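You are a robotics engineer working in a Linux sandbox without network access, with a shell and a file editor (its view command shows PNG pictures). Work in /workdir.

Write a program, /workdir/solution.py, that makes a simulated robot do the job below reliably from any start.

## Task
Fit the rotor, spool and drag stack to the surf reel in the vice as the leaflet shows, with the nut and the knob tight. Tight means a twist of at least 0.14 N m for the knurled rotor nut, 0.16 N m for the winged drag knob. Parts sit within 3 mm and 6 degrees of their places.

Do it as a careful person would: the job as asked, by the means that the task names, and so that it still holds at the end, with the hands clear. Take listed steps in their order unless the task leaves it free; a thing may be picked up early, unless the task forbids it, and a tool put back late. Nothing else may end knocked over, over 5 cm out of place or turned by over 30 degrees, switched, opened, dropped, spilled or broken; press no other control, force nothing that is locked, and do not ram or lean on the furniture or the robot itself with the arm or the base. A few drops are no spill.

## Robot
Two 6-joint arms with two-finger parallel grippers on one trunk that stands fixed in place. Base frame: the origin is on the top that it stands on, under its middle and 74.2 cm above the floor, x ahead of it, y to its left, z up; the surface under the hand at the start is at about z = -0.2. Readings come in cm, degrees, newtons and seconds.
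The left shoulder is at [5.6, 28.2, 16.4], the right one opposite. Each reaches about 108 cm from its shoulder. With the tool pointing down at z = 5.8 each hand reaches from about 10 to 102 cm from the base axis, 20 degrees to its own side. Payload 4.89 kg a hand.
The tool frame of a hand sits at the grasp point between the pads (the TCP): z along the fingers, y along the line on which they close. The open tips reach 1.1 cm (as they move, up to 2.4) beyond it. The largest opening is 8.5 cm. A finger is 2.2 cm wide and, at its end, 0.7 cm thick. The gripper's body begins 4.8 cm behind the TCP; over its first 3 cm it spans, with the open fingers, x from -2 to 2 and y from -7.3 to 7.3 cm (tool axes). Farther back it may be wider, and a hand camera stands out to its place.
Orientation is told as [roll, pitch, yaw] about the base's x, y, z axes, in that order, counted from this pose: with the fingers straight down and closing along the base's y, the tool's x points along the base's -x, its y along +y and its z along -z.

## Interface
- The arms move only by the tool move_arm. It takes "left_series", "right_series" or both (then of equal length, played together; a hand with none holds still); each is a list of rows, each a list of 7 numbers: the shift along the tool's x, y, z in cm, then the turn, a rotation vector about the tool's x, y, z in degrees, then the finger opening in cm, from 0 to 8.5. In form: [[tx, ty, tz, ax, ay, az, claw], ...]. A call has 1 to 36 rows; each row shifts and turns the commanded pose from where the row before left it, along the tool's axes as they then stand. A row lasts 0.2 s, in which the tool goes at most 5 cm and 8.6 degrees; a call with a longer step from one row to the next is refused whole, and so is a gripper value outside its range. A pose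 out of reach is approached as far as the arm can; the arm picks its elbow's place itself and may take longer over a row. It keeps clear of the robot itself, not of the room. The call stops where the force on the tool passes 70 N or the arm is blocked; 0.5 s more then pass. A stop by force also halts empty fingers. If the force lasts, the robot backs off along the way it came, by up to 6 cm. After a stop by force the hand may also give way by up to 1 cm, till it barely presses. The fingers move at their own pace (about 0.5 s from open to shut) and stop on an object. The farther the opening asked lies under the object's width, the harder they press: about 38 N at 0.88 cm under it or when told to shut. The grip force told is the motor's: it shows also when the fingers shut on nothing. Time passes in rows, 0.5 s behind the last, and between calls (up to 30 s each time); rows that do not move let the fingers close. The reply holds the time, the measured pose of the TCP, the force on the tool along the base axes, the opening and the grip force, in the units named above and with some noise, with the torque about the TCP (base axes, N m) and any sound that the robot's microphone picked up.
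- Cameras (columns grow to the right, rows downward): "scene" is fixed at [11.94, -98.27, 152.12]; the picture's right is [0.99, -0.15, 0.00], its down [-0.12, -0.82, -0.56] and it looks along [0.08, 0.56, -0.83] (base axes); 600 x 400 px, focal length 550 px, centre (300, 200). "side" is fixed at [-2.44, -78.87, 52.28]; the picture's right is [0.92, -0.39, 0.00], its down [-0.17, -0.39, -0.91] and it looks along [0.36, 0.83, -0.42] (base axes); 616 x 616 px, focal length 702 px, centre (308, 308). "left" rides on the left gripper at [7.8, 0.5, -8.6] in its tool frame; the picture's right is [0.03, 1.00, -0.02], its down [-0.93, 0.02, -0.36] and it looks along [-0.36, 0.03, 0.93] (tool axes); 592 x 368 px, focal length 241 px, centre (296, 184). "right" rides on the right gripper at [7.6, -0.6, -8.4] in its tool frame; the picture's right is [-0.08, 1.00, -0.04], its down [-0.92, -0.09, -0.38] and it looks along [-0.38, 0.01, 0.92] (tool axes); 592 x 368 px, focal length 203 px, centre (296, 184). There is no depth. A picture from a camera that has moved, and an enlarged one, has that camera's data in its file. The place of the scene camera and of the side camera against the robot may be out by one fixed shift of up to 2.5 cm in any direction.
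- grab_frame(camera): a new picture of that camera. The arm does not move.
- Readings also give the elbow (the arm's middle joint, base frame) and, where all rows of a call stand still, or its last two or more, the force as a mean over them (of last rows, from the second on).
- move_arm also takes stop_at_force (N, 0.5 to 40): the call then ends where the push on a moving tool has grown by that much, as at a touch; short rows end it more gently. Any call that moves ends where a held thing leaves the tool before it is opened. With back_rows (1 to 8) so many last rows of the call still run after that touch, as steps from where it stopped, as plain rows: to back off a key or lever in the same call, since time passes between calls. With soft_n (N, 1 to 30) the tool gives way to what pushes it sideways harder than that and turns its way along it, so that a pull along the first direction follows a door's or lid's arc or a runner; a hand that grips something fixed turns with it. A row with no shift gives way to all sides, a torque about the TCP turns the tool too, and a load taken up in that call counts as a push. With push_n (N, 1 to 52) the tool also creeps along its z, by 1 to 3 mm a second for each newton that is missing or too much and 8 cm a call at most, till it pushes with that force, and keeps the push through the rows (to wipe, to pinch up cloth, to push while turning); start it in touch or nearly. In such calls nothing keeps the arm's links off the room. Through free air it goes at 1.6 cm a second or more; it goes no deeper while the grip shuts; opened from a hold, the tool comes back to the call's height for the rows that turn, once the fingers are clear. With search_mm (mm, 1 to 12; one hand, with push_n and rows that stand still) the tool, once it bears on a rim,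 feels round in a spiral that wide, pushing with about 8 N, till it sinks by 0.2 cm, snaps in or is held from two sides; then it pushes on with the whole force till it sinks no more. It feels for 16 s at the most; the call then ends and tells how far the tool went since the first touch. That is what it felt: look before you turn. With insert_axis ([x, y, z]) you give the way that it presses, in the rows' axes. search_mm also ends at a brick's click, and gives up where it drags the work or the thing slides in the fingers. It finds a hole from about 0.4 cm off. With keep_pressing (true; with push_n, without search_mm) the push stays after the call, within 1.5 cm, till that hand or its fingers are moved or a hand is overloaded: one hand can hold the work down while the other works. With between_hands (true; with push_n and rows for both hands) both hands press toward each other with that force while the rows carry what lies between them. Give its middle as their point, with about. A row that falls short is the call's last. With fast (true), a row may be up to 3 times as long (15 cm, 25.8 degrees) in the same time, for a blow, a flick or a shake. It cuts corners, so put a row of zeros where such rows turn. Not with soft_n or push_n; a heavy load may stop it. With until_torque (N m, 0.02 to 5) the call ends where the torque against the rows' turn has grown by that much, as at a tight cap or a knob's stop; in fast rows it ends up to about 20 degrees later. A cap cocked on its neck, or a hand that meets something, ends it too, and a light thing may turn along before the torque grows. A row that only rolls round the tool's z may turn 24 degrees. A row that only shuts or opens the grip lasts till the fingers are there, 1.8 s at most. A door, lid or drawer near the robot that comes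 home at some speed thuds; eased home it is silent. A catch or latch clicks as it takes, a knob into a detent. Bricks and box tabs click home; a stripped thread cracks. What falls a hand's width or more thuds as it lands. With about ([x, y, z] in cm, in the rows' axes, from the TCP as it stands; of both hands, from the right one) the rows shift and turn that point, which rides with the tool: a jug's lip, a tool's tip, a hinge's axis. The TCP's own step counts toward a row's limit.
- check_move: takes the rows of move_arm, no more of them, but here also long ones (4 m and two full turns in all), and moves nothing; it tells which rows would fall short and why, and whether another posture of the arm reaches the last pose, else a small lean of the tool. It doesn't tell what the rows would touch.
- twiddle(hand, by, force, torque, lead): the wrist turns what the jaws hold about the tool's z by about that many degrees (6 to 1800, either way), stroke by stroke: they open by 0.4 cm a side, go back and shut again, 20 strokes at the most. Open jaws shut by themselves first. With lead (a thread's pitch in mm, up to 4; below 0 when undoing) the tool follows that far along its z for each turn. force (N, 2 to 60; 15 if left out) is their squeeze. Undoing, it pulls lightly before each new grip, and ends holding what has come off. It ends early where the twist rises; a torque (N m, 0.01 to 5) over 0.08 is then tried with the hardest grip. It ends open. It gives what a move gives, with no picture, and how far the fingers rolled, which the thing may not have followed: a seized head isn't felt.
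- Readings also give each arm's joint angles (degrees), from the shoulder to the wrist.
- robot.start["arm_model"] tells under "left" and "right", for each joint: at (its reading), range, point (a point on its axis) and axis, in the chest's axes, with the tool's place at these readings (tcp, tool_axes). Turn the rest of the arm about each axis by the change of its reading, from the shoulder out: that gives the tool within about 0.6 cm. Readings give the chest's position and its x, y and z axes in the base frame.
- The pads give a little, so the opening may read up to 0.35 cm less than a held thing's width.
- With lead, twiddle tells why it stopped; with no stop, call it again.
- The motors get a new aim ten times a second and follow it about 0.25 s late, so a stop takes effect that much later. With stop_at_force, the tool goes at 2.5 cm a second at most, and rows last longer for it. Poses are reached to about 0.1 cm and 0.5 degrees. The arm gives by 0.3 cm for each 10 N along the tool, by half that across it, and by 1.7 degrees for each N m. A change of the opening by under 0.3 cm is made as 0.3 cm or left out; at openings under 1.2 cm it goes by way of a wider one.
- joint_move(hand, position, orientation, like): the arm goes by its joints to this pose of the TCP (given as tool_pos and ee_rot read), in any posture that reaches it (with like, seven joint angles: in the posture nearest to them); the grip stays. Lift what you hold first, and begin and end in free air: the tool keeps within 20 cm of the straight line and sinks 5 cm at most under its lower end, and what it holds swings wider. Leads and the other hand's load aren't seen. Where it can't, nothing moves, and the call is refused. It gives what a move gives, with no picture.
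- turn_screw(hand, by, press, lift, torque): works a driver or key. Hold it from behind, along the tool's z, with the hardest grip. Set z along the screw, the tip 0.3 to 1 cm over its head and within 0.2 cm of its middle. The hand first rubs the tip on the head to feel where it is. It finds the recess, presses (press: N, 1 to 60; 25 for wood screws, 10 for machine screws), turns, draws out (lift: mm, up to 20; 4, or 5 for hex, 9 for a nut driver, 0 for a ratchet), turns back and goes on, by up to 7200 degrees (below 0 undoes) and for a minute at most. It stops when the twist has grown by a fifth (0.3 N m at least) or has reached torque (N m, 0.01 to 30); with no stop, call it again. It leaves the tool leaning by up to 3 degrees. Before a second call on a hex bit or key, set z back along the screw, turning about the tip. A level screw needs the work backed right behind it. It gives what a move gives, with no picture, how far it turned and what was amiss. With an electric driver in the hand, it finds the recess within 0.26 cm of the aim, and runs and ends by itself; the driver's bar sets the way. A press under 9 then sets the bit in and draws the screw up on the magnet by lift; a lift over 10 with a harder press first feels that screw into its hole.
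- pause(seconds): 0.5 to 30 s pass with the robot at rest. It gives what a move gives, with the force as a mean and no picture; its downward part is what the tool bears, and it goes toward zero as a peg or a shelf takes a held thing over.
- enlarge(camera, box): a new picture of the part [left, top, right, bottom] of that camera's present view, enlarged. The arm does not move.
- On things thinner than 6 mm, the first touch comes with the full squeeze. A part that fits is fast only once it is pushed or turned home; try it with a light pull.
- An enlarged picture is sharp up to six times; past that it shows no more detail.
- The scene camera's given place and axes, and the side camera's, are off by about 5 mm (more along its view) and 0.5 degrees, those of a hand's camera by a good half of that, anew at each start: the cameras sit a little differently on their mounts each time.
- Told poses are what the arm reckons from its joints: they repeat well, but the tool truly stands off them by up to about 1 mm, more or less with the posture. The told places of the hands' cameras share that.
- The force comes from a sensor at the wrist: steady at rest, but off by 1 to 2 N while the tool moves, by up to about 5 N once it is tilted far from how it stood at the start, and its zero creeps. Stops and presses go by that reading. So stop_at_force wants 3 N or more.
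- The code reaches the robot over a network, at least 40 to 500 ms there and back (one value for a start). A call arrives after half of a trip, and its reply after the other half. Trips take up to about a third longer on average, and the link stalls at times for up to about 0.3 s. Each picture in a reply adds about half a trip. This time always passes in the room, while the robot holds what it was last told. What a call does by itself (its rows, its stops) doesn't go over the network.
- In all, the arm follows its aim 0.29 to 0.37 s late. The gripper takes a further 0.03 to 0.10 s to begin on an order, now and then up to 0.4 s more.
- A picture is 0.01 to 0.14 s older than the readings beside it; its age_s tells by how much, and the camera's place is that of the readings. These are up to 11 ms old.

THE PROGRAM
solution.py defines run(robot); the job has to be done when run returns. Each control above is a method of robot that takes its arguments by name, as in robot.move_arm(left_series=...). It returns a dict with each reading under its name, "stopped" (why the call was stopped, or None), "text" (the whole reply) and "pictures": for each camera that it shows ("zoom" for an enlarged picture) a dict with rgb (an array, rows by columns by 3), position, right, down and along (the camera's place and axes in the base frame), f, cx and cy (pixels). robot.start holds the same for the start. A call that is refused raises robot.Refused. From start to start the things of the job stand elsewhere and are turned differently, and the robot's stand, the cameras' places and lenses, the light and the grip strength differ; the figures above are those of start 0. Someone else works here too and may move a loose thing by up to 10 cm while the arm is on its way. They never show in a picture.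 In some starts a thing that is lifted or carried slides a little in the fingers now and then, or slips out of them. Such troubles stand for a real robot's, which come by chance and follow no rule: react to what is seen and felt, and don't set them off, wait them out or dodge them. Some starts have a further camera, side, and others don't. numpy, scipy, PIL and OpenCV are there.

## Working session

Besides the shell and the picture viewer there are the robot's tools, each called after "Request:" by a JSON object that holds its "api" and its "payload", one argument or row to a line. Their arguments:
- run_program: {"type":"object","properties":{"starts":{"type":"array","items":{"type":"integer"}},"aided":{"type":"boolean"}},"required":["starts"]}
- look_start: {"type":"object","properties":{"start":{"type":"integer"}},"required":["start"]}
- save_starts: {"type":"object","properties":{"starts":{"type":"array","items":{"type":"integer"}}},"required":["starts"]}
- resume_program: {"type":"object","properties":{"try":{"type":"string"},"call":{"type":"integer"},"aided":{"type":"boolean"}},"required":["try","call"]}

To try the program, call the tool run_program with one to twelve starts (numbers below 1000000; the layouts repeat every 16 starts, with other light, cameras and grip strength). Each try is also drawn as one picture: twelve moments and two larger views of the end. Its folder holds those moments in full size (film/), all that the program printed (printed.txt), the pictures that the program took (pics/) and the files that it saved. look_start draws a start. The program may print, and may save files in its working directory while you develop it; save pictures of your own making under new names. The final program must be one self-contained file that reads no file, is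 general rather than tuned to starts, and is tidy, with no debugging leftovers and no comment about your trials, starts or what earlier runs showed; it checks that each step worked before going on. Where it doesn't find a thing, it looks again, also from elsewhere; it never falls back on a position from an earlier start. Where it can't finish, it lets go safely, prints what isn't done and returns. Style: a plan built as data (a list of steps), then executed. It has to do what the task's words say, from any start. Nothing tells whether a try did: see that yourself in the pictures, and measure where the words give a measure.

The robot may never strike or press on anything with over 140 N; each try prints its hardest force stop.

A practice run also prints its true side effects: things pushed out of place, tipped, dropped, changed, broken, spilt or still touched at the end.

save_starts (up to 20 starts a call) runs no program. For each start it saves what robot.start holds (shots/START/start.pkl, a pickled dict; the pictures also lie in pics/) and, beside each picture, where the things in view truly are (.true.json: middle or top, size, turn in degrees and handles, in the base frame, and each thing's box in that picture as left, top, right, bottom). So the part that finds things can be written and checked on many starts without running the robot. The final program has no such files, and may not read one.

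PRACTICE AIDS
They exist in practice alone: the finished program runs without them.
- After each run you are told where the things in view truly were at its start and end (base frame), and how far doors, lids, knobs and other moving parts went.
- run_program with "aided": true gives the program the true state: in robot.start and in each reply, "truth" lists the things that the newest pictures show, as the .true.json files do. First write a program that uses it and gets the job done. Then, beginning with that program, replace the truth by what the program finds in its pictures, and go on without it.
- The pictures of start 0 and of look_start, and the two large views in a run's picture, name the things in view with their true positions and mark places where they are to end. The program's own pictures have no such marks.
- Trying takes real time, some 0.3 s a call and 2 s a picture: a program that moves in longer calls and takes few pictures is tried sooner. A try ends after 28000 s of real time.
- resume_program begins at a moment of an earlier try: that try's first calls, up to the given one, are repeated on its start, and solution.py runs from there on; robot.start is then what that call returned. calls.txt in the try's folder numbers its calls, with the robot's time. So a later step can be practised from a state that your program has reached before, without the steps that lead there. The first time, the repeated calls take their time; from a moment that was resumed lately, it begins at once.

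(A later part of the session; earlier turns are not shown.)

```bash
cd /workdir && cat src/c_vision.py src/d_bench.py
```

```text
# ---------------------------------------------------------------- pictures

BENCH_COLOUR = np.array([135, 150, 146])
COARSE = 2   # by how much a picture is shrunk for a wide search


def lookup(image, pixels):
    """The image's values at these pixel places, nought outside it."""
    flat = pixels.reshape(-1, pixels.shape[-2], 2).astype(np.float32) - 0.5
    values = cv2.remap(image, flat, None, cv2.INTER_LINEAR)
    return values.reshape(pixels.shape[:-1] + image.shape[2:])


class Picture:
    """A picture from a hand's camera, placed with that camera's present calibration."""

    def __init__(self, raw, camera, tool, opening):
        self.camera, self.tool, self.opening = camera, tool, opening
        self.rgb = np.asarray(raw["rgb"], np.uint8)
        self.size = np.array(self.rgb.shape[1::-1])
        self.f, self.centre = raw["f"], np.array([raw["cx"], raw["cy"]])
        self.told = frame(raw["right"], raw["down"], raw["along"], raw["position"])

    @property
    def pose(self):
        return self.told @ self.camera.correction

    def project(self, points):
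        local = carry(inverse(self.pose), points)
        return self.centre + self.f * local[..., :2] / np.maximum(local[..., 2:], 0.1)

    def rays(self, pixels):
        local = np.concatenate([(pixels - self.centre) / self.f, np.ones_like(pixels[..., :1])], -1)
        return unit(local @ self.pose[:3, :3].T)

    def shows(self, pixels):
        return lookup(self.unhidden, pixels) > 0

    def mask(self, shape, point):
        """Marks as hidden what this shape covers in front of the point."""
        depths = carry(inverse(self.pose), shape[:, :3])[:, 2]
        ahead = (depths > 2 * shape[:, 3] + 0.3) & (depths < carry(inverse(self.pose), point)[2] - 1.5)
        for pixel, radius in zip(self.project(shape[ahead, :3]), self.f * (shape[ahead, 3] + 0.1) / depths[ahead]):
            cv2.circle(self.unhidden, pixel.astype(int).tolist(), int(radius), 0, -1)

    @cached_property
    def unhidden(self):
        """0 where the hand's own fingers or other known things hide the view, else 1."""
        mask = np.ones(self.rgb.shape[:2], np.uint8)
        for corners in self.project(carry(self.tool, corners_of(finger_boxes(self.opening)))):
            cv2.fillConvexPoly(mask, cv2.convexHull(corners.astype(np.int32)), 0)
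        return mask

    @cached_property
    def colours(self):
        """The picture with exposure and colour cast taken out, reckoned from the pale bench in it."""
        sample = cv2.blur(self.rgb, (7, 7))[::4, ::4].reshape(-1, 3) + 1.0
        bright = sample[sample.min(1) > 0.45 * np.percentile(sample.min(1), 95)]
        green = np.log(bright[:, 1] / bright[:, 0])
        low, high = np.percentile(green, [65, 90])
        bench = np.median(bright[(green >= low) & (green <= high)], axis=0)
        return (self.rgb * (BENCH_COLOUR / bench)).astype(np.float32)

    @cached_property
    def grain(self):
        """The contrast that noise alone makes from one pixel to the next."""
        rows = self.colours[::4]
        return np.median(norm(ndimage.gaussian_filter1d(rows, 1.0, axis=1, order=1)) / (rows.mean(2) + 20))

    @cached_property
    def hsv(self):
        return cv2.cvtColor(cv2.GaussianBlur(self.colours, (0, 0), 0.7), cv2.COLOR_RGB2HSV)

    @cached_property
    def edges(self):
        return 2.5 * cv2.GaussianBlur(edge_field(self.colours, 0.03), (0, 0), 1.0)

    @cached_property
    def coarse_edges(self):
        small = cv2.resize(self.colours, None, fx=1 / COARSE, fy=1 / COARSE, interpolation=cv2.INTER_AREA)
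        shown = cv2.resize(self.unhidden, small.shape[1::-1])[..., None]
        return cv2.GaussianBlur(edge_field(small, 0.03) * shown, (0, 0), 1.2)

    def from_above(self, image, chart, height):
        """An image of this picture's size, redrawn on the chart as if all of it lay at this height."""
        corners = np.array([[0, 0], [1, 0], [0, 1]])
        origin, right, down = carry(inverse(self.pose), np.c_[chart.places(corners), np.full(3, height)])
        lens = np.array([[self.f, 0, self.centre[0] - 0.5], [0, self.f, self.centre[1] - 0.5], [0, 0, 1]])
        warp = lens @ np.c_[down - origin, right - origin, origin]
        return cv2.warpPerspective(image, warp, chart.shape[::-1], flags=cv2.INTER_LINEAR | cv2.WARP_INVERSE_MAP)

    def levelled(self, target, reach):
        """The ground round the target as a camera in the same place would show it looking straight down."""
        chart, eye = Chart(target - reach, target + reach, 0.1), place(self.pose)
        cy, cx = (eye[:2] - chart.low) / chart.cell + 0.5
        raw = dict(rgb=self.from_above(self.rgb, chart, target[2]), f=(eye[2] - target[2]) / chart.cell, cx=cx, cy=cy,
                   right=Y, down=X, along=-Z, position=eye)
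        return Picture(raw, Camera(), self.tool, self.opening)


class Chart:
    """A raster over a level rectangle; its first index runs along x, its second along y."""

    def __init__(self, low, high, cell):
        self.low, self.cell = np.array(low[:2], float), cell
        self.shape = tuple(int(n) for n in (np.array(high[:2]) - self.low) / cell)

    def places(self, indices):
        return self.low + self.cell * np.asarray(indices)


def is_bare(colours):
    """Where the colours are those of the bare bench, lit or shaded."""
    red, green, blue = np.moveaxis(np.log((colours + 1) / BENCH_COLOUR), -1, 0)
    return (np.abs(green - red - 0.02) < 0.065) & (np.abs(green - blue) < 0.07) & (np.abs(green + 0.15) < 0.55)


def edge_field(colours, faint):
    """Thin edges of a picture as (cos, sin) of twice their normal's angle, up to 1 long."""
    smooth = cv2.GaussianBlur(np.log(colours + 20), (0, 0), 1.0)
    gx, gy = cv2.Sobel(smooth, -1, 1, 0) / 8, cv2.Sobel(smooth, -1, 0, 1) / 8
    double = np.dstack([(gx * gx - gy * gy).sum(2), (2 * gx * gy).sum(2)])
    strength = np.sqrt(norm(double))
    normal = np.arctan2(double[..., 1], double[..., 0]) / 2
    step = np.dstack([np.cos(normal), np.sin(normal)])
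    pixels = grid(*map(np.arange, strength.shape))[..., ::-1] + 0.5
    ridge = (strength >= lookup(strength, pixels + step)) & (strength > lookup(strength, pixels - step))
    weight = ridge * strength ** 2 / (strength ** 2 + faint ** 2)
    return (unit(double) * weight[..., None]).astype(np.float32)


# ---------------------------------------------------------------- fitting a part's edges

def outline(part, pose, picture):
    """Points on the part's visible edges (its own frame), their normals in the picture, their play in pixels."""
    eye = carry(inverse(pose), place(picture.pose))
    pieces = [edge.seen_from(eye) for edge in part.edges]
    points, tangents = map(np.concatenate, zip(*pieces))
    rough = np.repeat([edge.rough for edge in part.edges], [len(piece[0]) for piece in pieces])
    pixels = picture.project(carry(pose, points))
    along = unit(picture.project(carry(pose, points + 0.01 * tangents)) - pixels)
    play = np.hypot(0.7, np.hypot(rough, 0.012) * picture.f / norm(eye))
    return points, along[:, ::-1] * [1, -1], play


def doubled(normals):
    return np.stack([normals[..., 0] ** 2 - normals[..., 1] ** 2, 2 * normals[..., 0] * normals[..., 1]], -1)


def correlate(image, kernel):
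    image, kernel = np.atleast_3d(image, kernel.astype(np.float32))
    return sum(cv2.filter2D(image[..., i], -1, kernel[..., i], borderType=cv2.BORDER_CONSTANT)
               for i in range(image.shape[2]))


def slide_onto(part, pose, shifts, pictures):
    """Picks the shift of a guessed pose by which its outline lies best on the edges. Returns score and pose."""
    middle = carry(pose, part.edges[0].points.mean(0))
    scores = 0
    for picture in pictures:
        points, normals, _ = outline(part, pose, picture)
        offsets = np.round((picture.project(carry(pose, points)) - picture.project(middle)) / COARSE).astype(int)
        half = np.abs(offsets).max()
        kernel = np.zeros((2 * half + 1, 2 * half + 1, 2))
        np.add.at(kernel, (offsets[:, 1] + half, offsets[:, 0] + half), doubled(normals) / len(points))
        scores += lookup(correlate(picture.coarse_edges, kernel), picture.project(middle + shifts) / COARSE)
    return scores.max(), shift(shifts.reshape(-1, 3)[scores.argmax()]) @ pose


def match_edges(part, pose, picture, reach):
    """Pairs the outline with the edges next to it. Returns a pose's misfits and the count of points tried."""
    points, normals, play = outline(part, pose, picture)
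    pixels = picture.project(carry(pose, points))
    steps = np.arange(-16, 16.1, 0.5)
    lines = pixels[:, None] + normals[:, None] * steps[:, None]
    profiles = lookup(picture.colours, np.clip(lines, 1, picture.size - 1))
    slope = norm(ndimage.gaussian_filter1d(profiles, 2.0, axis=1, order=1))
    contrast = slope / (profiles.mean(2) + 20)
    crest = (slope >= np.roll(slope, 1, 1)) & (slope > np.roll(slope, -1, 1)) & (contrast > max(0.006, 1.7 * picture.grain))
    merit = crest * np.sqrt(contrast) * np.exp(-0.5 * (steps / (reach * play[:, None])) ** 2)
    index = merit[:, 1:-1].argmax(1) + 1
    rows = np.arange(len(points))
    before, at, after = (slope[rows, index + i] for i in (-1, 0, 1))
    offset = steps[index] + 0.25 * np.clip((after - before) / (2 * at - before - after + 1e-9), -1, 1)
    shown = picture.shows(pixels)
    found = (merit[rows, index] > 1e-3) & shown
    edges = pixels + normals * offset[:, None]

    def misfit(other):
        return (((picture.project(carry(other, points)) - edges) * normals).sum(1) / play)[found]
    return misfit, max(shown.sum(), len(points) / 3)


def tamed(misfits, scale):
    """Misfits with the large ones cut down, so that stray edges weigh little."""
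    return scale * np.sign(misfits) * np.sqrt(np.log1p((misfits / scale) ** 2))


def refine(part, pose, pictures, belief=lambda pose: []):
    """Fits the outline to the edges. Returns the pose and the share of the outline that lies on edges."""
    for reach in (5, 3, 2, 2):
        matches = [match_edges(part, pose, picture, reach) for picture in pictures]

        def misfits(x):
            other = pose @ shift(x[:3]) @ turn(x[3:] * 20)
            return np.concatenate([tamed(misfit(other), reach / 2) for misfit, _ in matches] + [belief(other), x])
        x = least_squares(misfits, np.zeros(6), max_nfev=12).x
        pose = pose @ shift(x[:3]) @ turn(x[3:] * 20)
    support = np.mean([np.sum(np.abs(misfit(pose)) < 1.5) / count for misfit, count in matches])
    return pose, support


def locate(part, guesses, shifts, pictures, belief=lambda pose: []):
    """Of the guesses, each with any of the shifts, the pose that the pictures bear out best, and its support."""
    slid = sorted((slide_onto(part, guess, shifts, pictures) for guess in guesses), key=lambda fit: -fit[0])
    return max((refine(part, pose, pictures, belief) for _, pose in slid[:4]), key=lambda fit: fit[1])


def best_turn(part, pose, yaws, pictures):
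    """The pose turned about its z axis by that one of the angles with which the outline lies best on the edges."""
    def merit(turned):
        outlines = [(picture, *outline(part, turned, picture)) for picture in pictures]
        return sum(np.mean(lookup(picture.edges, picture.project(carry(turned, points))) * doubled(normals))
                   for picture, points, normals, _ in outlines)
    return max((pose @ turn(Z * yaw) for yaw in yaws), key=merit)


def hunt(part, spot, reach, pictures):
    """The pose of a part that stands or leans within reach of this spot, and its support."""
    shifts = within(reach, reach, 1.1, step=0.08)
    leans = [np.eye(4)] + [turn(level(side) * tilt) for tilt in (13, 27) for side in range(0, 360, 45)]
    yaws = sorted(part.yaws, key=lambda yaw: -slide_onto(part, shift(spot) @ turn(Z * yaw), shifts, pictures)[0])
    best = locate(part, [shift(spot) @ lean @ turn(Z * yaw) for lean in leans for yaw in yaws[:3]], shifts, pictures)
    for step in (6, 3):
        if len(part.yaws) > 1:
            best = refine(part, best_turn(part, best[0], range(360), pictures), pictures)
        nudged = [best[0] @ turn(step * axis) for axis in (X, Y, -X, -Y)]
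        best = max(best, locate(part, nudged, within(0.5, 0.5, 0.3), pictures), key=lambda fit: fit[1])
    return best


def within(*reach, step=0.07):
    """A lattice of shifts that go this far either way along x, y and z."""
    return grid(*(np.linspace(-r, r, 2 * int(r / step) + 1) for r in reach))


def near(expected, spread, axes=np.eye(4)):
    """The belief that a pose is as expected, give or take a spread along and about each of these axes."""
    def belief(pose):
        change = inverse(axes) @ pose @ inverse(expected) @ axes
        return np.r_[place(change), rotvec_of(change)] / spread
    return belief


def likeness(part, pose, picture):
    """How well the colours at this pose are the part's, from 0 to 1."""
    def share(band):
        radii = np.linspace(band.inner, band.outer, 5)[1:-1, None, None]
        pixels = picture.project(carry(pose, level(np.arange(0, 360, 10)) * radii + Z * band.height))
        shown = picture.shows(pixels)
        return np.sum(lookup(band.colour.likeness(picture.hsv), pixels) * shown) / (shown.sum() + 1)
    return np.prod([*map(share, part.bands)]) ** (1 / len(part.bands)) * np.prod([*map(share, part.telltales)])


def sightings(part, picture, ground):
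    """Places where a picture from straight above shows rings and colours like the part's, as (x, y, score)."""
    depth = place(picture.pose)[2] - ground - part.bands[0].height
    scale = picture.f / depth
    half = int(max(band.outer for band in part.bands) * scale) + 2
    offsets = grid(*[np.arange(-half, half + 1.0)] * 2)[..., ::-1]
    radii = {radius for band in part.bands for radius in (band.inner, band.outer)}
    rings = sum(np.clip(1 - np.abs(norm(offsets) - radius * scale), 0, 1) / radius ** 0.5 for radius in radii)
    score = correlate(picture.edges, doubled(unit(offsets)) * rings[..., None] / rings.sum())
    for band in part.bands:
        width = max((band.outer - band.inner) / 2, 0.8 / scale)
        area = np.clip(1 - np.abs(norm(offsets) / scale - (band.inner + band.outer) / 2) / width, 0, 1)
        share = correlate(band.colour.likeness(picture.hsv) * picture.unhidden, area / area.sum())
        score *= np.maximum(share, 0) ** (1 / len(part.bands))
    peaks = (score > 0.2) & (score == ndimage.maximum_filter(score, 2 * half))
    rays = picture.rays(np.argwhere(peaks)[:, ::-1] + 0.5)
    return np.c_[place(picture.pose)[:2] - rays[:, :2] / rays[:, 2:] * depth, score[peaks]]


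@dataclass
class Camera:
    """What is known of a hand's camera beyond the data that come with its pictures."""
    correction: np.ndarray = field(default_factory=lambda: np.eye(4))

    def calibrate(self, views, tip):
        """Finds the correction with which all views of the bare shaft agree. Returns the shaft's tip, or None."""
        guesses = [shift(tip + Z * rise) for rise in (-0.8, 0, 0.8)]
        upright = near(guesses[1], [2, 2, 1, 0.2, 0.2, 0.2], guesses[1])
        marks = np.outer([0, -7.6], Z)
        seen = [view.project(carry(locate(SHAFT, guesses, within(2, 2, 0, step=0.05), [view], upright)[0], marks))
                for view in views]
        misfits = [lambda pose: np.ravel([view.project(carry(pose, marks)) for view in views]) - np.ravel(seen)]

        def all_misfits(x):
            self.correction = shift(x[:3]) @ turn(x[3:6])
            return np.concatenate([misfit(shift(x[6:])) for misfit in misfits] + [x[:6] / 0.3])
        x = np.r_[np.zeros(6), tip]
        for reach in (6, 3, 2.5, 2.5):
            x = least_squares(all_misfits, x, loss="soft_l1").x
            all_misfits(x)
            misfits = [match_edges(SHAFT, shift(x[6:]), view, reach)[0] for view in views]
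        if np.mean(np.abs(all_misfits(x)) < 1.5) > 0.72:
            return x[6:]
        self.correction = np.eye(4)
        return None


# ---------------------------------------------------------------- the workplace

BOARD = 0.8          # the thickness of a parts board, and the height of the posts on it
LEAFLET_SLOPE = 1.9
LEAFLET_HEIGHT = 27.0
LOW_THINGS = 3.0     # the height of boards, posts and trays
WORK_RADIUS = 54.0   # what lies farther from the reel belongs to another job, and may be as tall as the reel


class Bench:
    """What the pictures from above have shown of the workplace, and what has been done there since."""

    def __init__(self, parts):
        self.loose = list(parts)
        self.fitted = []
        self.pictures = []
        self.sightings = {part: np.empty((0, 3)) for part in parts}
        self.reel = None
        self.height = 0.0
        self.chart = Chart((-20, -90), (95, 110), 0.5)
        self.bare = np.zeros(self.chart.shape, bool)
        self.walls = np.empty((0, 3))
        self.backdrop = balls([], 0)

    def find_reel(self):
        """Looks for the place where the pictures agree on the colours of the reel's body, stem and pinion; true if there is one."""
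        chart = Chart((5, -50), (70, 60), 0.25)
        shares = []
        for colour, _, z in REEL_MARKS:
            seen = sum(p.from_above(np.dstack([colour.likeness(p.hsv) * p.unhidden, p.unhidden]), chart, SHAFT_HEIGHT + z)
                       for p in self.pictures)
            shares.append(np.sqrt(cv2.GaussianBlur(seen[..., 0] / np.maximum(seen[..., 1], 1), (0, 0), 1.2)))
        yaws = np.arange(-180, 180, 4)
        scores = np.array([np.mean([ndimage.shift(share, -level(yaw)[:2] * x / chart.cell, order=0)
                                    for share, (_, x, _) in zip(shares, REEL_MARKS)], axis=0) for yaw in yaws])
        if scores.max() < 0.7:
            return False
        best = np.unravel_index(scores.argmax(), scores.shape)
        self.reel = shift([*chart.places(best[1:]), SHAFT_HEIGHT]) @ turn(Z * yaws[best[0]])
        return True

    def fix_reel(self, tip):
        """Takes the measured tip of the shaft, and finds the reel's exact heading by the edges of the vice."""
        self.reel = best_turn(VICE, shift(tip), heading(self.reel[:3, 0]) + np.arange(-12, 12, 0.25), self.pictures)
        self.height = tip[2] - SHAFT_HEIGHT

    def map_surroundings(self):
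        """Finds the bare bench. Walls may stand at its sides and back, and leaflets rise behind the last of it."""
        layers = np.array([p.from_above(np.dstack([cv2.GaussianBlur(p.colours, (0, 0), 1.2), p.unhidden]),
                                        self.chart, self.height) for p in self.pictures])
        hidden = np.repeat(layers[..., 3:] < 0.99, 3, axis=-1)
        mosaic = np.ma.median(np.ma.array(layers[..., :3], mask=hidden), axis=0).filled(0)
        patches = ndimage.label(ndimage.binary_opening(is_bare(mosaic), np.ones((6, 6))))[0]
        self.bare = (patches > 0) & (np.bincount(patches.ravel())[patches] > 300)
        if not self.bare.any():
            raise Trouble("the bench is not to be seen")
        cells = self.chart.places(grid(*map(np.arange, self.chart.shape)))
        before_the_arms = self.bare & (cells[..., 0] > 15)
        self.find_walls(cells[before_the_arms], mosaic[before_the_arms])

        last = ndimage.grey_closing(np.where(self.bare, cells[..., 0], -99).max(0), 56)
        foot = np.c_[np.maximum(last + 0.5, self.reel[0, 3] + 18), cells[0, :, 1], 0 * last + self.height][last > 0][::4]
        rises = np.arange(0, LEAFLET_HEIGHT + 1, 1.5)
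        leaflets = balls([foot + [rise / LEAFLET_SLOPE, 0, rise] for rise in rises], 0.8)

        covered = cells[::5, ::5][~self.bare[::5, ::5]]
        covered = covered[self.within_walls(covered, 3)]
        ahead, aside = ((covered - place(self.reel)[:2]) @ self.reel[:2, :2]).T
        foreign = covered[(np.abs(aside) > WORK_RADIUS) & (np.abs(ahead) < 10)]
        piles = [np.c_[foreign, np.full(len(foreign), self.height + rise)] for rise in np.arange(3, SHAFT_HEIGHT + 2, 3)]
        self.backdrop = np.concatenate([leaflets, balls(piles, 2)])

    def find_walls(self, places, colours):
        """The bench ends where its pale surface does, or where that takes on the other tint of a wall."""
        tints = np.log(colours[:, 1] / colours[:, 0])
        alike = np.abs(tints - np.median(tints)) < 0.025
        outward = level(heading(self.reel[:3, 0]) + np.array([-90, 0, 90]))[:, :2]
        ends = []
        for distances in outward @ places.T:
            strips = (distances - distances.min()).astype(int)
            ends.append(distances.min() + np.flatnonzero(np.bincount(strips, alike - 0.6) > 2).max(initial=0) + 0.5)
        self.walls = np.c_[outward, ends]

    def within_walls(self, places, margin=0.0):
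        return np.all(places[:, :2] @ self.walls[:, :2].T < self.walls[:, 2] - margin, axis=1)

    def covered(self, spot, radius):
        """The share of the bench round this spot on which something lay at the survey."""
        cells = self.chart.places(grid(*map(np.arange, self.chart.shape)))
        return 1 - self.bare[norm(cells - spot[:2]) < radius + 0.5].mean()

    def open_spots(self):
        """Spots on the bare bench, each with its distance from the nearest thing that lay there at the survey."""
        room = ndimage.distance_transform_edt(self.bare)[::6, ::6] * self.chart.cell
        places = self.chart.places(6 * np.argwhere(room > 3))
        return [(np.r_[spot, self.height], distance) for spot, distance in zip(places, room[room > 3])]

    def note(self, picture):
        """Adds the parts that a picture from above seems to show."""
        picture.mask(np.concatenate([moved(self.reel, REEL_SHAPE), *self.fitted]), place(self.reel) - Z * 12)
        for part in set(self.loose):
            seen = sightings(part, picture, self.height + BOARD)
            seen = seen[self.within_walls(seen) & (norm(seen[:, :2] - place(self.reel)[:2]) < WORK_RADIUS)]
            self.sightings[part] = np.concatenate([self.sightings[part], seen])

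    def expect(self, part, spot):
        self.sightings[part] = np.concatenate([self.sightings[part], [[*spot[:2], 0.8]]])

    def forget(self, spot, radius, parts=None):
        for part in parts or self.sightings:
            self.sightings[part] = self.sightings[part][norm(self.sightings[part][:, :2] - spot[:2]) > radius]

    def leads(self, part, least):
        """The spots at which the part was sighted with at least this merit, the best first."""
        seen, leads = self.sightings[part][np.argsort(-self.sightings[part][:, 2])], []
        while len(seen):
            same = norm(seen[:, :2] - seen[0, :2]) < 1.5
            merit = np.r_[seen[same, 2], 0, 0][:3] @ [0.6, 0.25, 0.15]
            leads.append((merit, np.r_[seen[0, :2], self.height + BOARD]))
            seen = seen[~same]
        return [spot for merit, spot in sorted(leads, key=lambda lead: -lead[0]) if merit >= least]

    def all_sighted(self):
        return all(len(self.leads(part, 0.5)) >= self.loose.count(part) for part in self.loose)

    def ground_under(self, part, pose):
        """The height of the bench or board on which the part lies, or on which its post stands."""
        lowest = pose[2, 3] - part.bands[0].outer * np.sin(np.radians(tilt_of(pose)))
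        return lowest - BOARD * (lowest > self.height + 1.6 * BOARD)

    def mount(self, part, pose):
        self.loose.remove(part)
        self.fitted.append(moved(pose, part.body))

    def obstacles(self, without=None):
        """All that stands on the bench, but for the part or the shaft at the given spot."""
        if self.reel is None:
            return self.backdrop
        things = [(place(self.reel), rod(-Z * 7.6, -Z * 0.3, 0.5))]
        for part in set(self.loose):
            top = part.height + BOARD * (part.height < BOARD)
            things += [(spot, drum(part.radius, -BOARD, top)) for spot in self.leads(part, 0.3)[:self.loose.count(part)]]
        shapes = [moved(shift(spot), shape) for spot, shape in things if without is None or norm((spot - without)[:2]) > 2]
        return np.concatenate([self.backdrop, moved(self.reel, REEL_SHAPE), *self.fitted, *shapes])
```

```bash
cd /workdir && cat src/e_arm.py src/f_pilot.py
```

```text
# ---------------------------------------------------------------- the arms

class Linkage:
    """An arm's kinematics in its elbow-up posture.

    A posture is (swing, shoulder, elbow, pitch of the wrist, side lean of the tool, roll of the tool).
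    """

    def __init__(self, start, side):
        model = start["arm_model"][side]
        points = np.array(model["point"])
        self.shoulder = start["chest position"] + points[0] @ np.array(start["chest axes"])
        self.inward = -np.sign(self.shoulder[1])
        self.offset = abs((points[5] - points[0]) @ model["axis"][1])
        self.upper = norm(np.cross(points[3] - points[1], model["axis"][1]))
        self.fore = norm(points[4] - points[3])
        self.wrist = abs((points[6] - points[5]) @ model["axis"][5])
        self.hand = abs((model["tcp"] - points[5]) @ model["axis"][6])
        self.elbow_limit, self.roll_limit = model["range"][3][1], model["range"][6][1]

    def _axes(self, swing):
        return level(swing), level(swing + 90)

    def posture(self, tool, spare=2):
        """The posture for a tool pose, or None if the arm cannot take it with room to spare."""
        centre = place(tool) - self.hand * tool[:3, 2] - self.shoulder
        if norm(centre[:2]) < self.offset + 1 + spare / 2:
            return None
        swing = heading(centre) - self.inward * np.degrees(np.arcsin(self.offset / norm(centre[:2])))
        ahead, left = self._axes(swing)
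        link = unit(np.cross(tool[:3, 2], left))
        out, up = (centre - self.wrist * link) @ np.c_[ahead, Z]
        cosine = (out ** 2 + up ** 2 - self.upper ** 2 - self.fore ** 2) / (2 * self.upper * self.fore)
        elbow = np.arccos(np.clip(cosine, -1, 1))
        if not 5 * spare < np.degrees(elbow) < self.elbow_limit - spare:
            return None
        shoulder = np.arctan2(out, up) - np.arctan2(self.fore * np.sin(elbow), self.upper + self.fore * np.cos(elbow))
        pitch = np.arctan2(-link[2], link @ ahead)
        roll = np.arctan2(tool[:3, 1] @ link, -tool[:3, 0] @ link)
        if abs(np.degrees(roll)) > self.roll_limit - 2 * spare:
            return None
        return np.r_[swing, np.degrees([shoulder, elbow, pitch, np.arcsin(tool[:3, 2] @ left), roll])]

    def joints(self, posture):
        """The places of elbow and wrist in the arm's plane, the step to the upper arm's plane, and the tool."""
        ahead, left = self._axes(posture[0])
        shoulder, fore = np.radians([posture[1], posture[1] + posture[2]])
        elbow = self.shoulder + self.upper * (np.sin(shoulder) * ahead + np.cos(shoulder) * Z)
        wrist = elbow + self.fore * (np.sin(fore) * ahead + np.cos(fore) * Z)
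        step = self.inward * self.offset * left
        tool = (shift(wrist + step) @ turn(Z * posture[0]) @ turn(Y * posture[3]) @ shift(X * self.wrist)
                @ turn(X * posture[4]) @ hand_down(-Z * self.hand, -posture[5]))
        return elbow, wrist, step, tool

    def tool(self, posture):
        return self.joints(posture)[3]

    def shape(self, posture):
        """The arm as balls: shoulder and upper arm, forearm, wrist."""
        elbow, wrist, step, tool = self.joints(posture)
        centre, along = carry(tool, -Z * self.hand), tool[:3, 2]
        upper = [rod(self.shoulder, self.shoulder + 1.1 * step, 6.6), rod(self.shoulder + step, elbow + step, 5.8)]
        fore = [rod(elbow + 1.1 * step, elbow, 6.4), rod(elbow, wrist, 4.8)]
        end = [rod(wrist - 0.1 * step, wrist + step, 4.6), rod(wrist + step, centre, 4.6),
               rod(centre - 2 * along, centre + 8 * along, 4.3)]
        return [np.concatenate(group) for group in (upper, fore, end)]

    @cached_property
    def foot(self):
        ground = self.shoulder * [1, 1, 0]
        return np.concatenate([rod(ground + Z * 3, self.shoulder + Z, 7),
                               moved(shift(ground), block((-9.5, 9.5), (-9.5, 9.5), (-0.6, 0.6), ball=0.6))])


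class Arm:
    """One arm with its gripper and camera. All moves are reckoned from the measured pose."""

    def __init__(self, robot, readings, side):
        self.robot, self.readings, self.side = robot, readings, side
        self.linkage = Linkage(robot.start, side)
        self.camera = Camera()
        self.claw = WIDE_OPEN
        self.load = None   # the part in the fingers and its pose in the tool's frame
        self.lens = Picture(robot.start["pictures"][side], self.camera, self.tool, self.opening)

    @property
    def tool(self):
        pose = shift(self.readings[self.side + "_tool_pos"])
        pose[:3, :3] = Rotation.from_euler("xyz", self.readings[self.side + "_ee_rot"], degrees=True).as_matrix()
        return pose @ hand_down([0, 0, 0])

    @property
    def posture(self):
        posture = self.linkage.posture(self.tool, spare=-1)
        if posture is None:
            raise Trouble(f"the {self.side} arm is in a posture from which no way is known")
        return posture

    @property
    def mount(self):
        """The camera's pose in the tool's frame."""
        return inverse(self.lens.tool) @ self.lens.pose

    @property
    def opening(self):
        return self.readings[self.side + "_grip_width"]

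    @property
    def squeeze(self):
        return self.readings[self.side + "_grasp_force"]

    @property
    def force(self):
        return np.array(self.readings[self.side + "_force"])

    @property
    def moment(self):
        return np.array(self.readings[self.side + "_moment"])

    def boxes(self):
        """Boxes round the hand and what it holds."""
        if self.load is None:
            return hand_boxes(max(self.opening, self.claw))
        part, held = self.load
        return np.concatenate([hand_boxes(self.opening), [bounds_of(moved(held, part.body))]])

    def call(self, control, **arguments):
        try:
            reply = getattr(self.robot, control)(**arguments)
        except self.robot.Refused as refusal:
            raise Trouble(f"{control} was refused: {refusal}") from refusal
        self.readings.update(reply)
        return reply

    def rows(self, poses):
        steps = [inverse(a) @ b for a, b in itertools.pairwise([self.tool, *poses])]
        return [[*map(float, place(step)), *map(float, rotvec_of(step)), float(self.claw)] for step in steps]

    def play(self, poses, **options):
        """Moves through the poses, one a row. Returns why the move was stopped, or None."""
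        rows = self.rows(poses)
        for first in range(0, len(rows), 36):
            stopped = self.call("move_arm", **{self.side + "_series": rows[first:first + 36]}, **options)["stopped"]
            if stopped and "left the tool" in stopped:
                self.load = None
                raise Lost("a part slipped out of the fingers")
            if stopped:
                return stopped
        return None

    def line(self, goal, pace, spin=7.0):
        """Poses on the straight way to the goal, at most a pace apart."""
        start = self.tool
        way, twist = place(goal) - place(start), rotvec_of(inverse(start) @ goal)
        count = int(max(1, np.ceil(norm(way) / pace), np.ceil(norm(twist) / spin)))
        return [shift(way * t) @ start @ turn(twist * t) for t in np.arange(1, count + 1) / count]

    def roll(self, degrees):
        """Poses on a turn about the tool's own axis."""
        return [self.tool @ turn(Z * part) for part in np.linspace(0, degrees, int(abs(degrees) / 21) + 2)[1:]]

    def follow(self, poses, **options):
        """Moves through free air, comes to rest and checks that the hand has arrived."""
        stopped = self.play([*poses, poses[-1]], **options)
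        miss = inverse(self.tool) @ poses[-1]
        if stopped or norm(place(miss)) > 0.8 or norm(rotvec_of(miss)) > 3:
            raise Trouble(f"the {self.side} hand did not get there: {stopped or 'it fell short'}")

    def glide(self, goal, pace=3.0):
        self.follow(self.line(goal, pace))

    def settle(self, goal):
        """Takes out the small error that a longer move leaves."""
        for _ in range(3):
            miss = inverse(self.tool) @ goal
            if norm(place(miss)) < 0.025 and norm(rotvec_of(miss)) < 0.25:
                return
            self.glide(goal, 1.5)

    def feel(self, goal, force, pace=0.15):
        """Moves slowly towards the goal. Tells whether it met this force on the way."""
        return self.play(self.line(goal, pace), stop_at_force=force) is not None

    def bear(self, poses, force, **options):
        """Moves through the poses while pushing straight down with this force."""
        return self.play(poses, push_n=force, insert_axis=(-self.tool[2, :3]).tolist(), **options)

    def grip(self, opening):
        self.claw = float(np.clip(opening, 0, WIDE_OPEN))
        self.play([self.tool] * 2)

    def release(self, opening):
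        self.load = None
        self.grip(opening)

    def rest(self, seconds=0.5):
        self.call("pause", seconds=seconds)

    def look(self, box=None):
        if box is None:
            raw = self.call("grab_frame", camera=self.side)["pictures"][self.side]
        else:
            raw = self.call("enlarge", camera=self.side, box=[int(round(v)) for v in box])["pictures"]["zoom"]
        return Picture(raw, self.camera, self.tool, self.opening)

    def look_at(self, point, radius):
        """An enlarged picture of the ball with this radius round the point."""
        as_at_start = carry(self.lens.tool @ inverse(self.tool), point)
        distance = norm(as_at_start - place(self.lens.pose))
        size = self.lens.size
        half = size * np.clip(radius * self.lens.f / distance / size[1], 1 / 12, 1 / 2)
        middle = np.clip(self.lens.project(as_at_start), half, size - half)
        return self.look([*(middle - half), *(middle + half)])


# ---------------------------------------------------------------- finding ways

PARKED = np.array([0.0, -10, 40, -80, 0, 0])
CAMERA_POLE = np.concatenate([drum(5.8, 0, 8), block((-5, 7), (-2.6, 2.6), (8, 10.6), ball=0.6), balls((-8, 0, 12), 4.5),
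                              rod((0, 0, 12), (-14.5, 0, 78), 2.5), rod((-14.5, 0, 78), (-14.5, 0, 110), 2.5)])


def crowding(gap):
    """How much a narrow gap counts against a pose."""
    return 20 * max(0.1 - gap, 0) + 3 * max(1.2 - gap, 0) ** 2 + 0.1 * max(2.5 - gap, 0)


class Pilot:
    """Moves the arms clear of the workplace. One arm works at a time; the other stands upright."""

    def __init__(self, robot, bench):
        readings = dict(robot.start)
        self.bench = bench
        self.arms = [Arm(robot, readings, side) for side in ("left", "right")]

    def other(self, arm):
        return self.arms[arm is self.arms[0]]

    def surroundings(self, arm, without=None):
        other = self.other(arm).linkage
        return np.concatenate([self.bench.obstacles(without), CAMERA_POLE, other.foot, *other.shape(PARKED)])

    def gaps(self, arm, posture, boxes, obstacles):
        """The gaps round the arm in this posture; its links have to keep more distance than the hand.

        They are: hand to the low things on the bench, hand to obstacles, hand to the arm's own base,
        wrist to that base, links to obstacles, and anything to the walls.
        """
        if posture is None:
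            return np.full(6, -np.inf)
        tool = arm.linkage.tool(posture)
        upper, fore, wrist = arm.linkage.shape(posture)
        own, links = np.concatenate([upper, arm.linkage.foot]), np.concatenate([upper, fore, wrist])
        outermost = np.concatenate([links, balls(carry(tool, corners_of(boxes)), 0)])
        to_walls = self.bench.walls[:, 2] - outermost[:, :2] @ self.bench.walls[:, :2].T - outermost[:, 3:]
        return np.array([np.min(outermost[:, 2] - outermost[:, 3]) - self.bench.height - LOW_THINGS,
                         *(gaps_to_boxes(boxes, tool, shape).min(initial=AMPLE) for shape in (obstacles, own)),
                         gap_between(swollen(wrist, 3.3), own), gap_between(swollen(links, 1), obstacles),
                         to_walls.min(initial=AMPLE) - 1])

    def room(self, arm, tool, boxes, obstacles, low=False):
        """The least gap round the arm with its tool at this pose. A hand that works low down is let near the bench."""
        return self.gaps(arm, arm.linkage.posture(tool), boxes, obstacles)[int(low):].min()

    def way(self, arm, goal):
        """Postures that lead to the goal, as directly as the room allows."""
        obstacles, boxes, start = self.surroundings(arm), arm.boxes(), arm.posture
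        ends = [(end, np.maximum(self.gaps(arm, end, boxes, obstacles), least) - 0.3)
                for end, least in ((start, -np.inf), (goal, 0))]

        def roomy(posture, margin):
            """A gap that is narrow at an end may stay so, except that the hand has to get away from things."""
            allowed = np.min([gaps + (np.arange(6) < 2) * 0.15 * length([posture, end]) for end, gaps in ends], axis=0)
            return np.all(self.gaps(arm, posture, boxes, obstacles) >= np.minimum(allowed, margin))

        def detours(posture, far):
            tool = arm.linkage.tool(posture)
            steps = [Z * 0, Z * 7, -7 * tool[:3, 2], Z * 15, -15 * tool[:3, 2], Z * 26]
            steps += [Z * rise + 0.7 * rise * level(side) for rise in far for side in range(0, 360, 60)]
            return [tuple(p) for step in steps if (p := arm.linkage.posture(shift(step) @ tool, spare=0)) is not None]

        def length(stops):
            return norm(np.diff([place(arm.linkage.tool(stop)) for stop in stops], axis=0)).sum()

        @cache
        def clear(a, b, margin):
            count = int(max(length([a, b]) / 2.5, np.abs(np.subtract(a, b)).max() / 8)) + 2
            return all(roomy(posture, margin) for posture in np.linspace(a, b, count)[1:])

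        for margin, far in ((ROOMY, ()), (ROOMY, (10, 18)), (ROOMY / 2, (10, 18))):
            ways = [(tuple(start), a, b, tuple(goal)) for a in detours(start, far) for b in detours(goal, far)]
            for stops in sorted(ways, key=length):
                if all(clear(*stops[first:first + 2], margin) for first in (0, 2, 1)):
                    return np.array(stops)
        raise Trouble(f"the {arm.side} arm has no clear way")

    def swing(self, arm, goal):
        poses = []
        for a, b in itertools.pairwise(self.way(arm, goal)):
            if np.abs(a - b).max() > 0.05:
                steps = [inverse(p) @ q for p, q in itertools.pairwise(map(arm.linkage.tool, np.linspace(a, b, 21)))]
                count = int(20 * max(max(norm(place(step)) / 4.3, norm(rotvec_of(step)) / 7.6) for step in steps)) + 1
                poses += [arm.linkage.tool(p) for p in [*np.linspace(a, b, count + 1)[1:], b]]
        if poses:
            arm.follow(poses[:-1])

    def park(self, arm):
        if np.abs(arm.posture - PARKED).max() > 3:
            self.swing(arm, PARKED)

    def travel(self, arm, tool):
        goal = arm.linkage.posture(tool)
        if goal is None:
            raise Trouble(f"a pose is out of the {arm.side} arm's reach")
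        self.park(self.other(arm))
        self.arm = arm
        self.swing(arm, goal)

    def can_stand(self, arm, tool, boxes=hand_boxes(WIDE_OPEN)):
        return self.room(arm, tool, boxes, self.surroundings(arm)) >= ROOMY

    def standoff(self, arm, tool, way, least):
        """The nearest pose along this way from the tool's, at least so far off, where the hand has ample room."""
        obstacles = self.surroundings(arm)
        poses = [shift(way * distance) @ tool for distance in np.arange(least, least + 16, 1.5)]
        gaps = np.array([self.gaps(arm, arm.linkage.posture(pose), arm.boxes(), obstacles) for pose in poses])
        return poses[np.argmin(np.sum(np.minimum(gaps - ROOMY, 0) ** 2 - 50 * np.minimum(gaps, 0), axis=1))]

    def look_down(self, x, y, arms):
        """A wide and a closer picture from straight above this spot, by the first of the arms that gets there."""
        for arm in arms:
            tool = frame(Y, X, -Z, np.array([x, y, 48.0])) @ inverse(arm.mount)
            if self.can_stand(arm, tool):
                with contextlib.suppress(Trouble):
                    arm.claw = WIDE_OPEN
                    self.travel(arm, tool)
                    return [arm.look(), arm.look(np.r_[arm.lens.size / 4, arm.lens.size * 3 / 4])]
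        return []

    def viewpoint(self, arm, target, radius, sights):
        """A handy pose from which the camera has a free view of the target, well aside from the given sights."""
        obstacles = np.concatenate([self.surroundings(arm, target), arm.linkage.foot])
        offsets = obstacles[:, :3] - target
        yaw = heading(target - arm.linkage.shoulder) - np.clip(arm.posture[5], -90, 90)
        choices = []
        for slant, azimuth in itertools.product((17, 30, 45), range(0, 360, 30)):
            sight = carry(turn(Z * azimuth) @ turn(Y * slant), -Z)
            if any(angle_between(sight, other) < 28 for other in sights):
                continue
            beside = (norm(np.cross(offsets, sight)) - obstacles[:, 3])[offsets @ sight < -1]
            hidden = np.clip(1 - np.min(beside, initial=99) / (radius + 0.4), 0, 2)
            for distance, spin in itertools.product((19, 27), (0, 70, -70)):
                upright = hand_down([0, 0, 0], yaw + spin)
                aim = carry(upright, Z * distance - place(arm.mount))
                tool = shift(target) @ swivel(aim, sight) @ upright @ shift(-Z * distance)
                effort = angle_between(aim, sight) + 0.1 * abs(spin) + 0.5 * norm(place(tool) - place(arm.tool))
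                choices.append((effort + slant + 2 * distance + 150 * hidden, tool))
        return next((tool for _, tool in sorted(choices, key=lambda c: c[0]) if self.can_stand(arm, tool)), None)

    def close_up(self, arm, target, radius, earlier):
        """One more enlarged picture of the target, from another side than the earlier ones."""
        tool = self.viewpoint(arm, target, radius, [target - place(picture.pose) for picture in earlier])
        if tool is None:
            raise Trouble(f"the {arm.side} hand has no view of a spot")
        arm.claw = WIDE_OPEN
        self.travel(arm, tool)
        picture = arm.look_at(target, 1.15 * radius + 1.3)
        picture.mask(self.surroundings(arm, target), target)
        return picture

    def close_ups(self, arm, target, radius):
        first = self.close_up(arm, target, radius, [])
        return [first, self.close_up(arm, target, radius, [first])]
```

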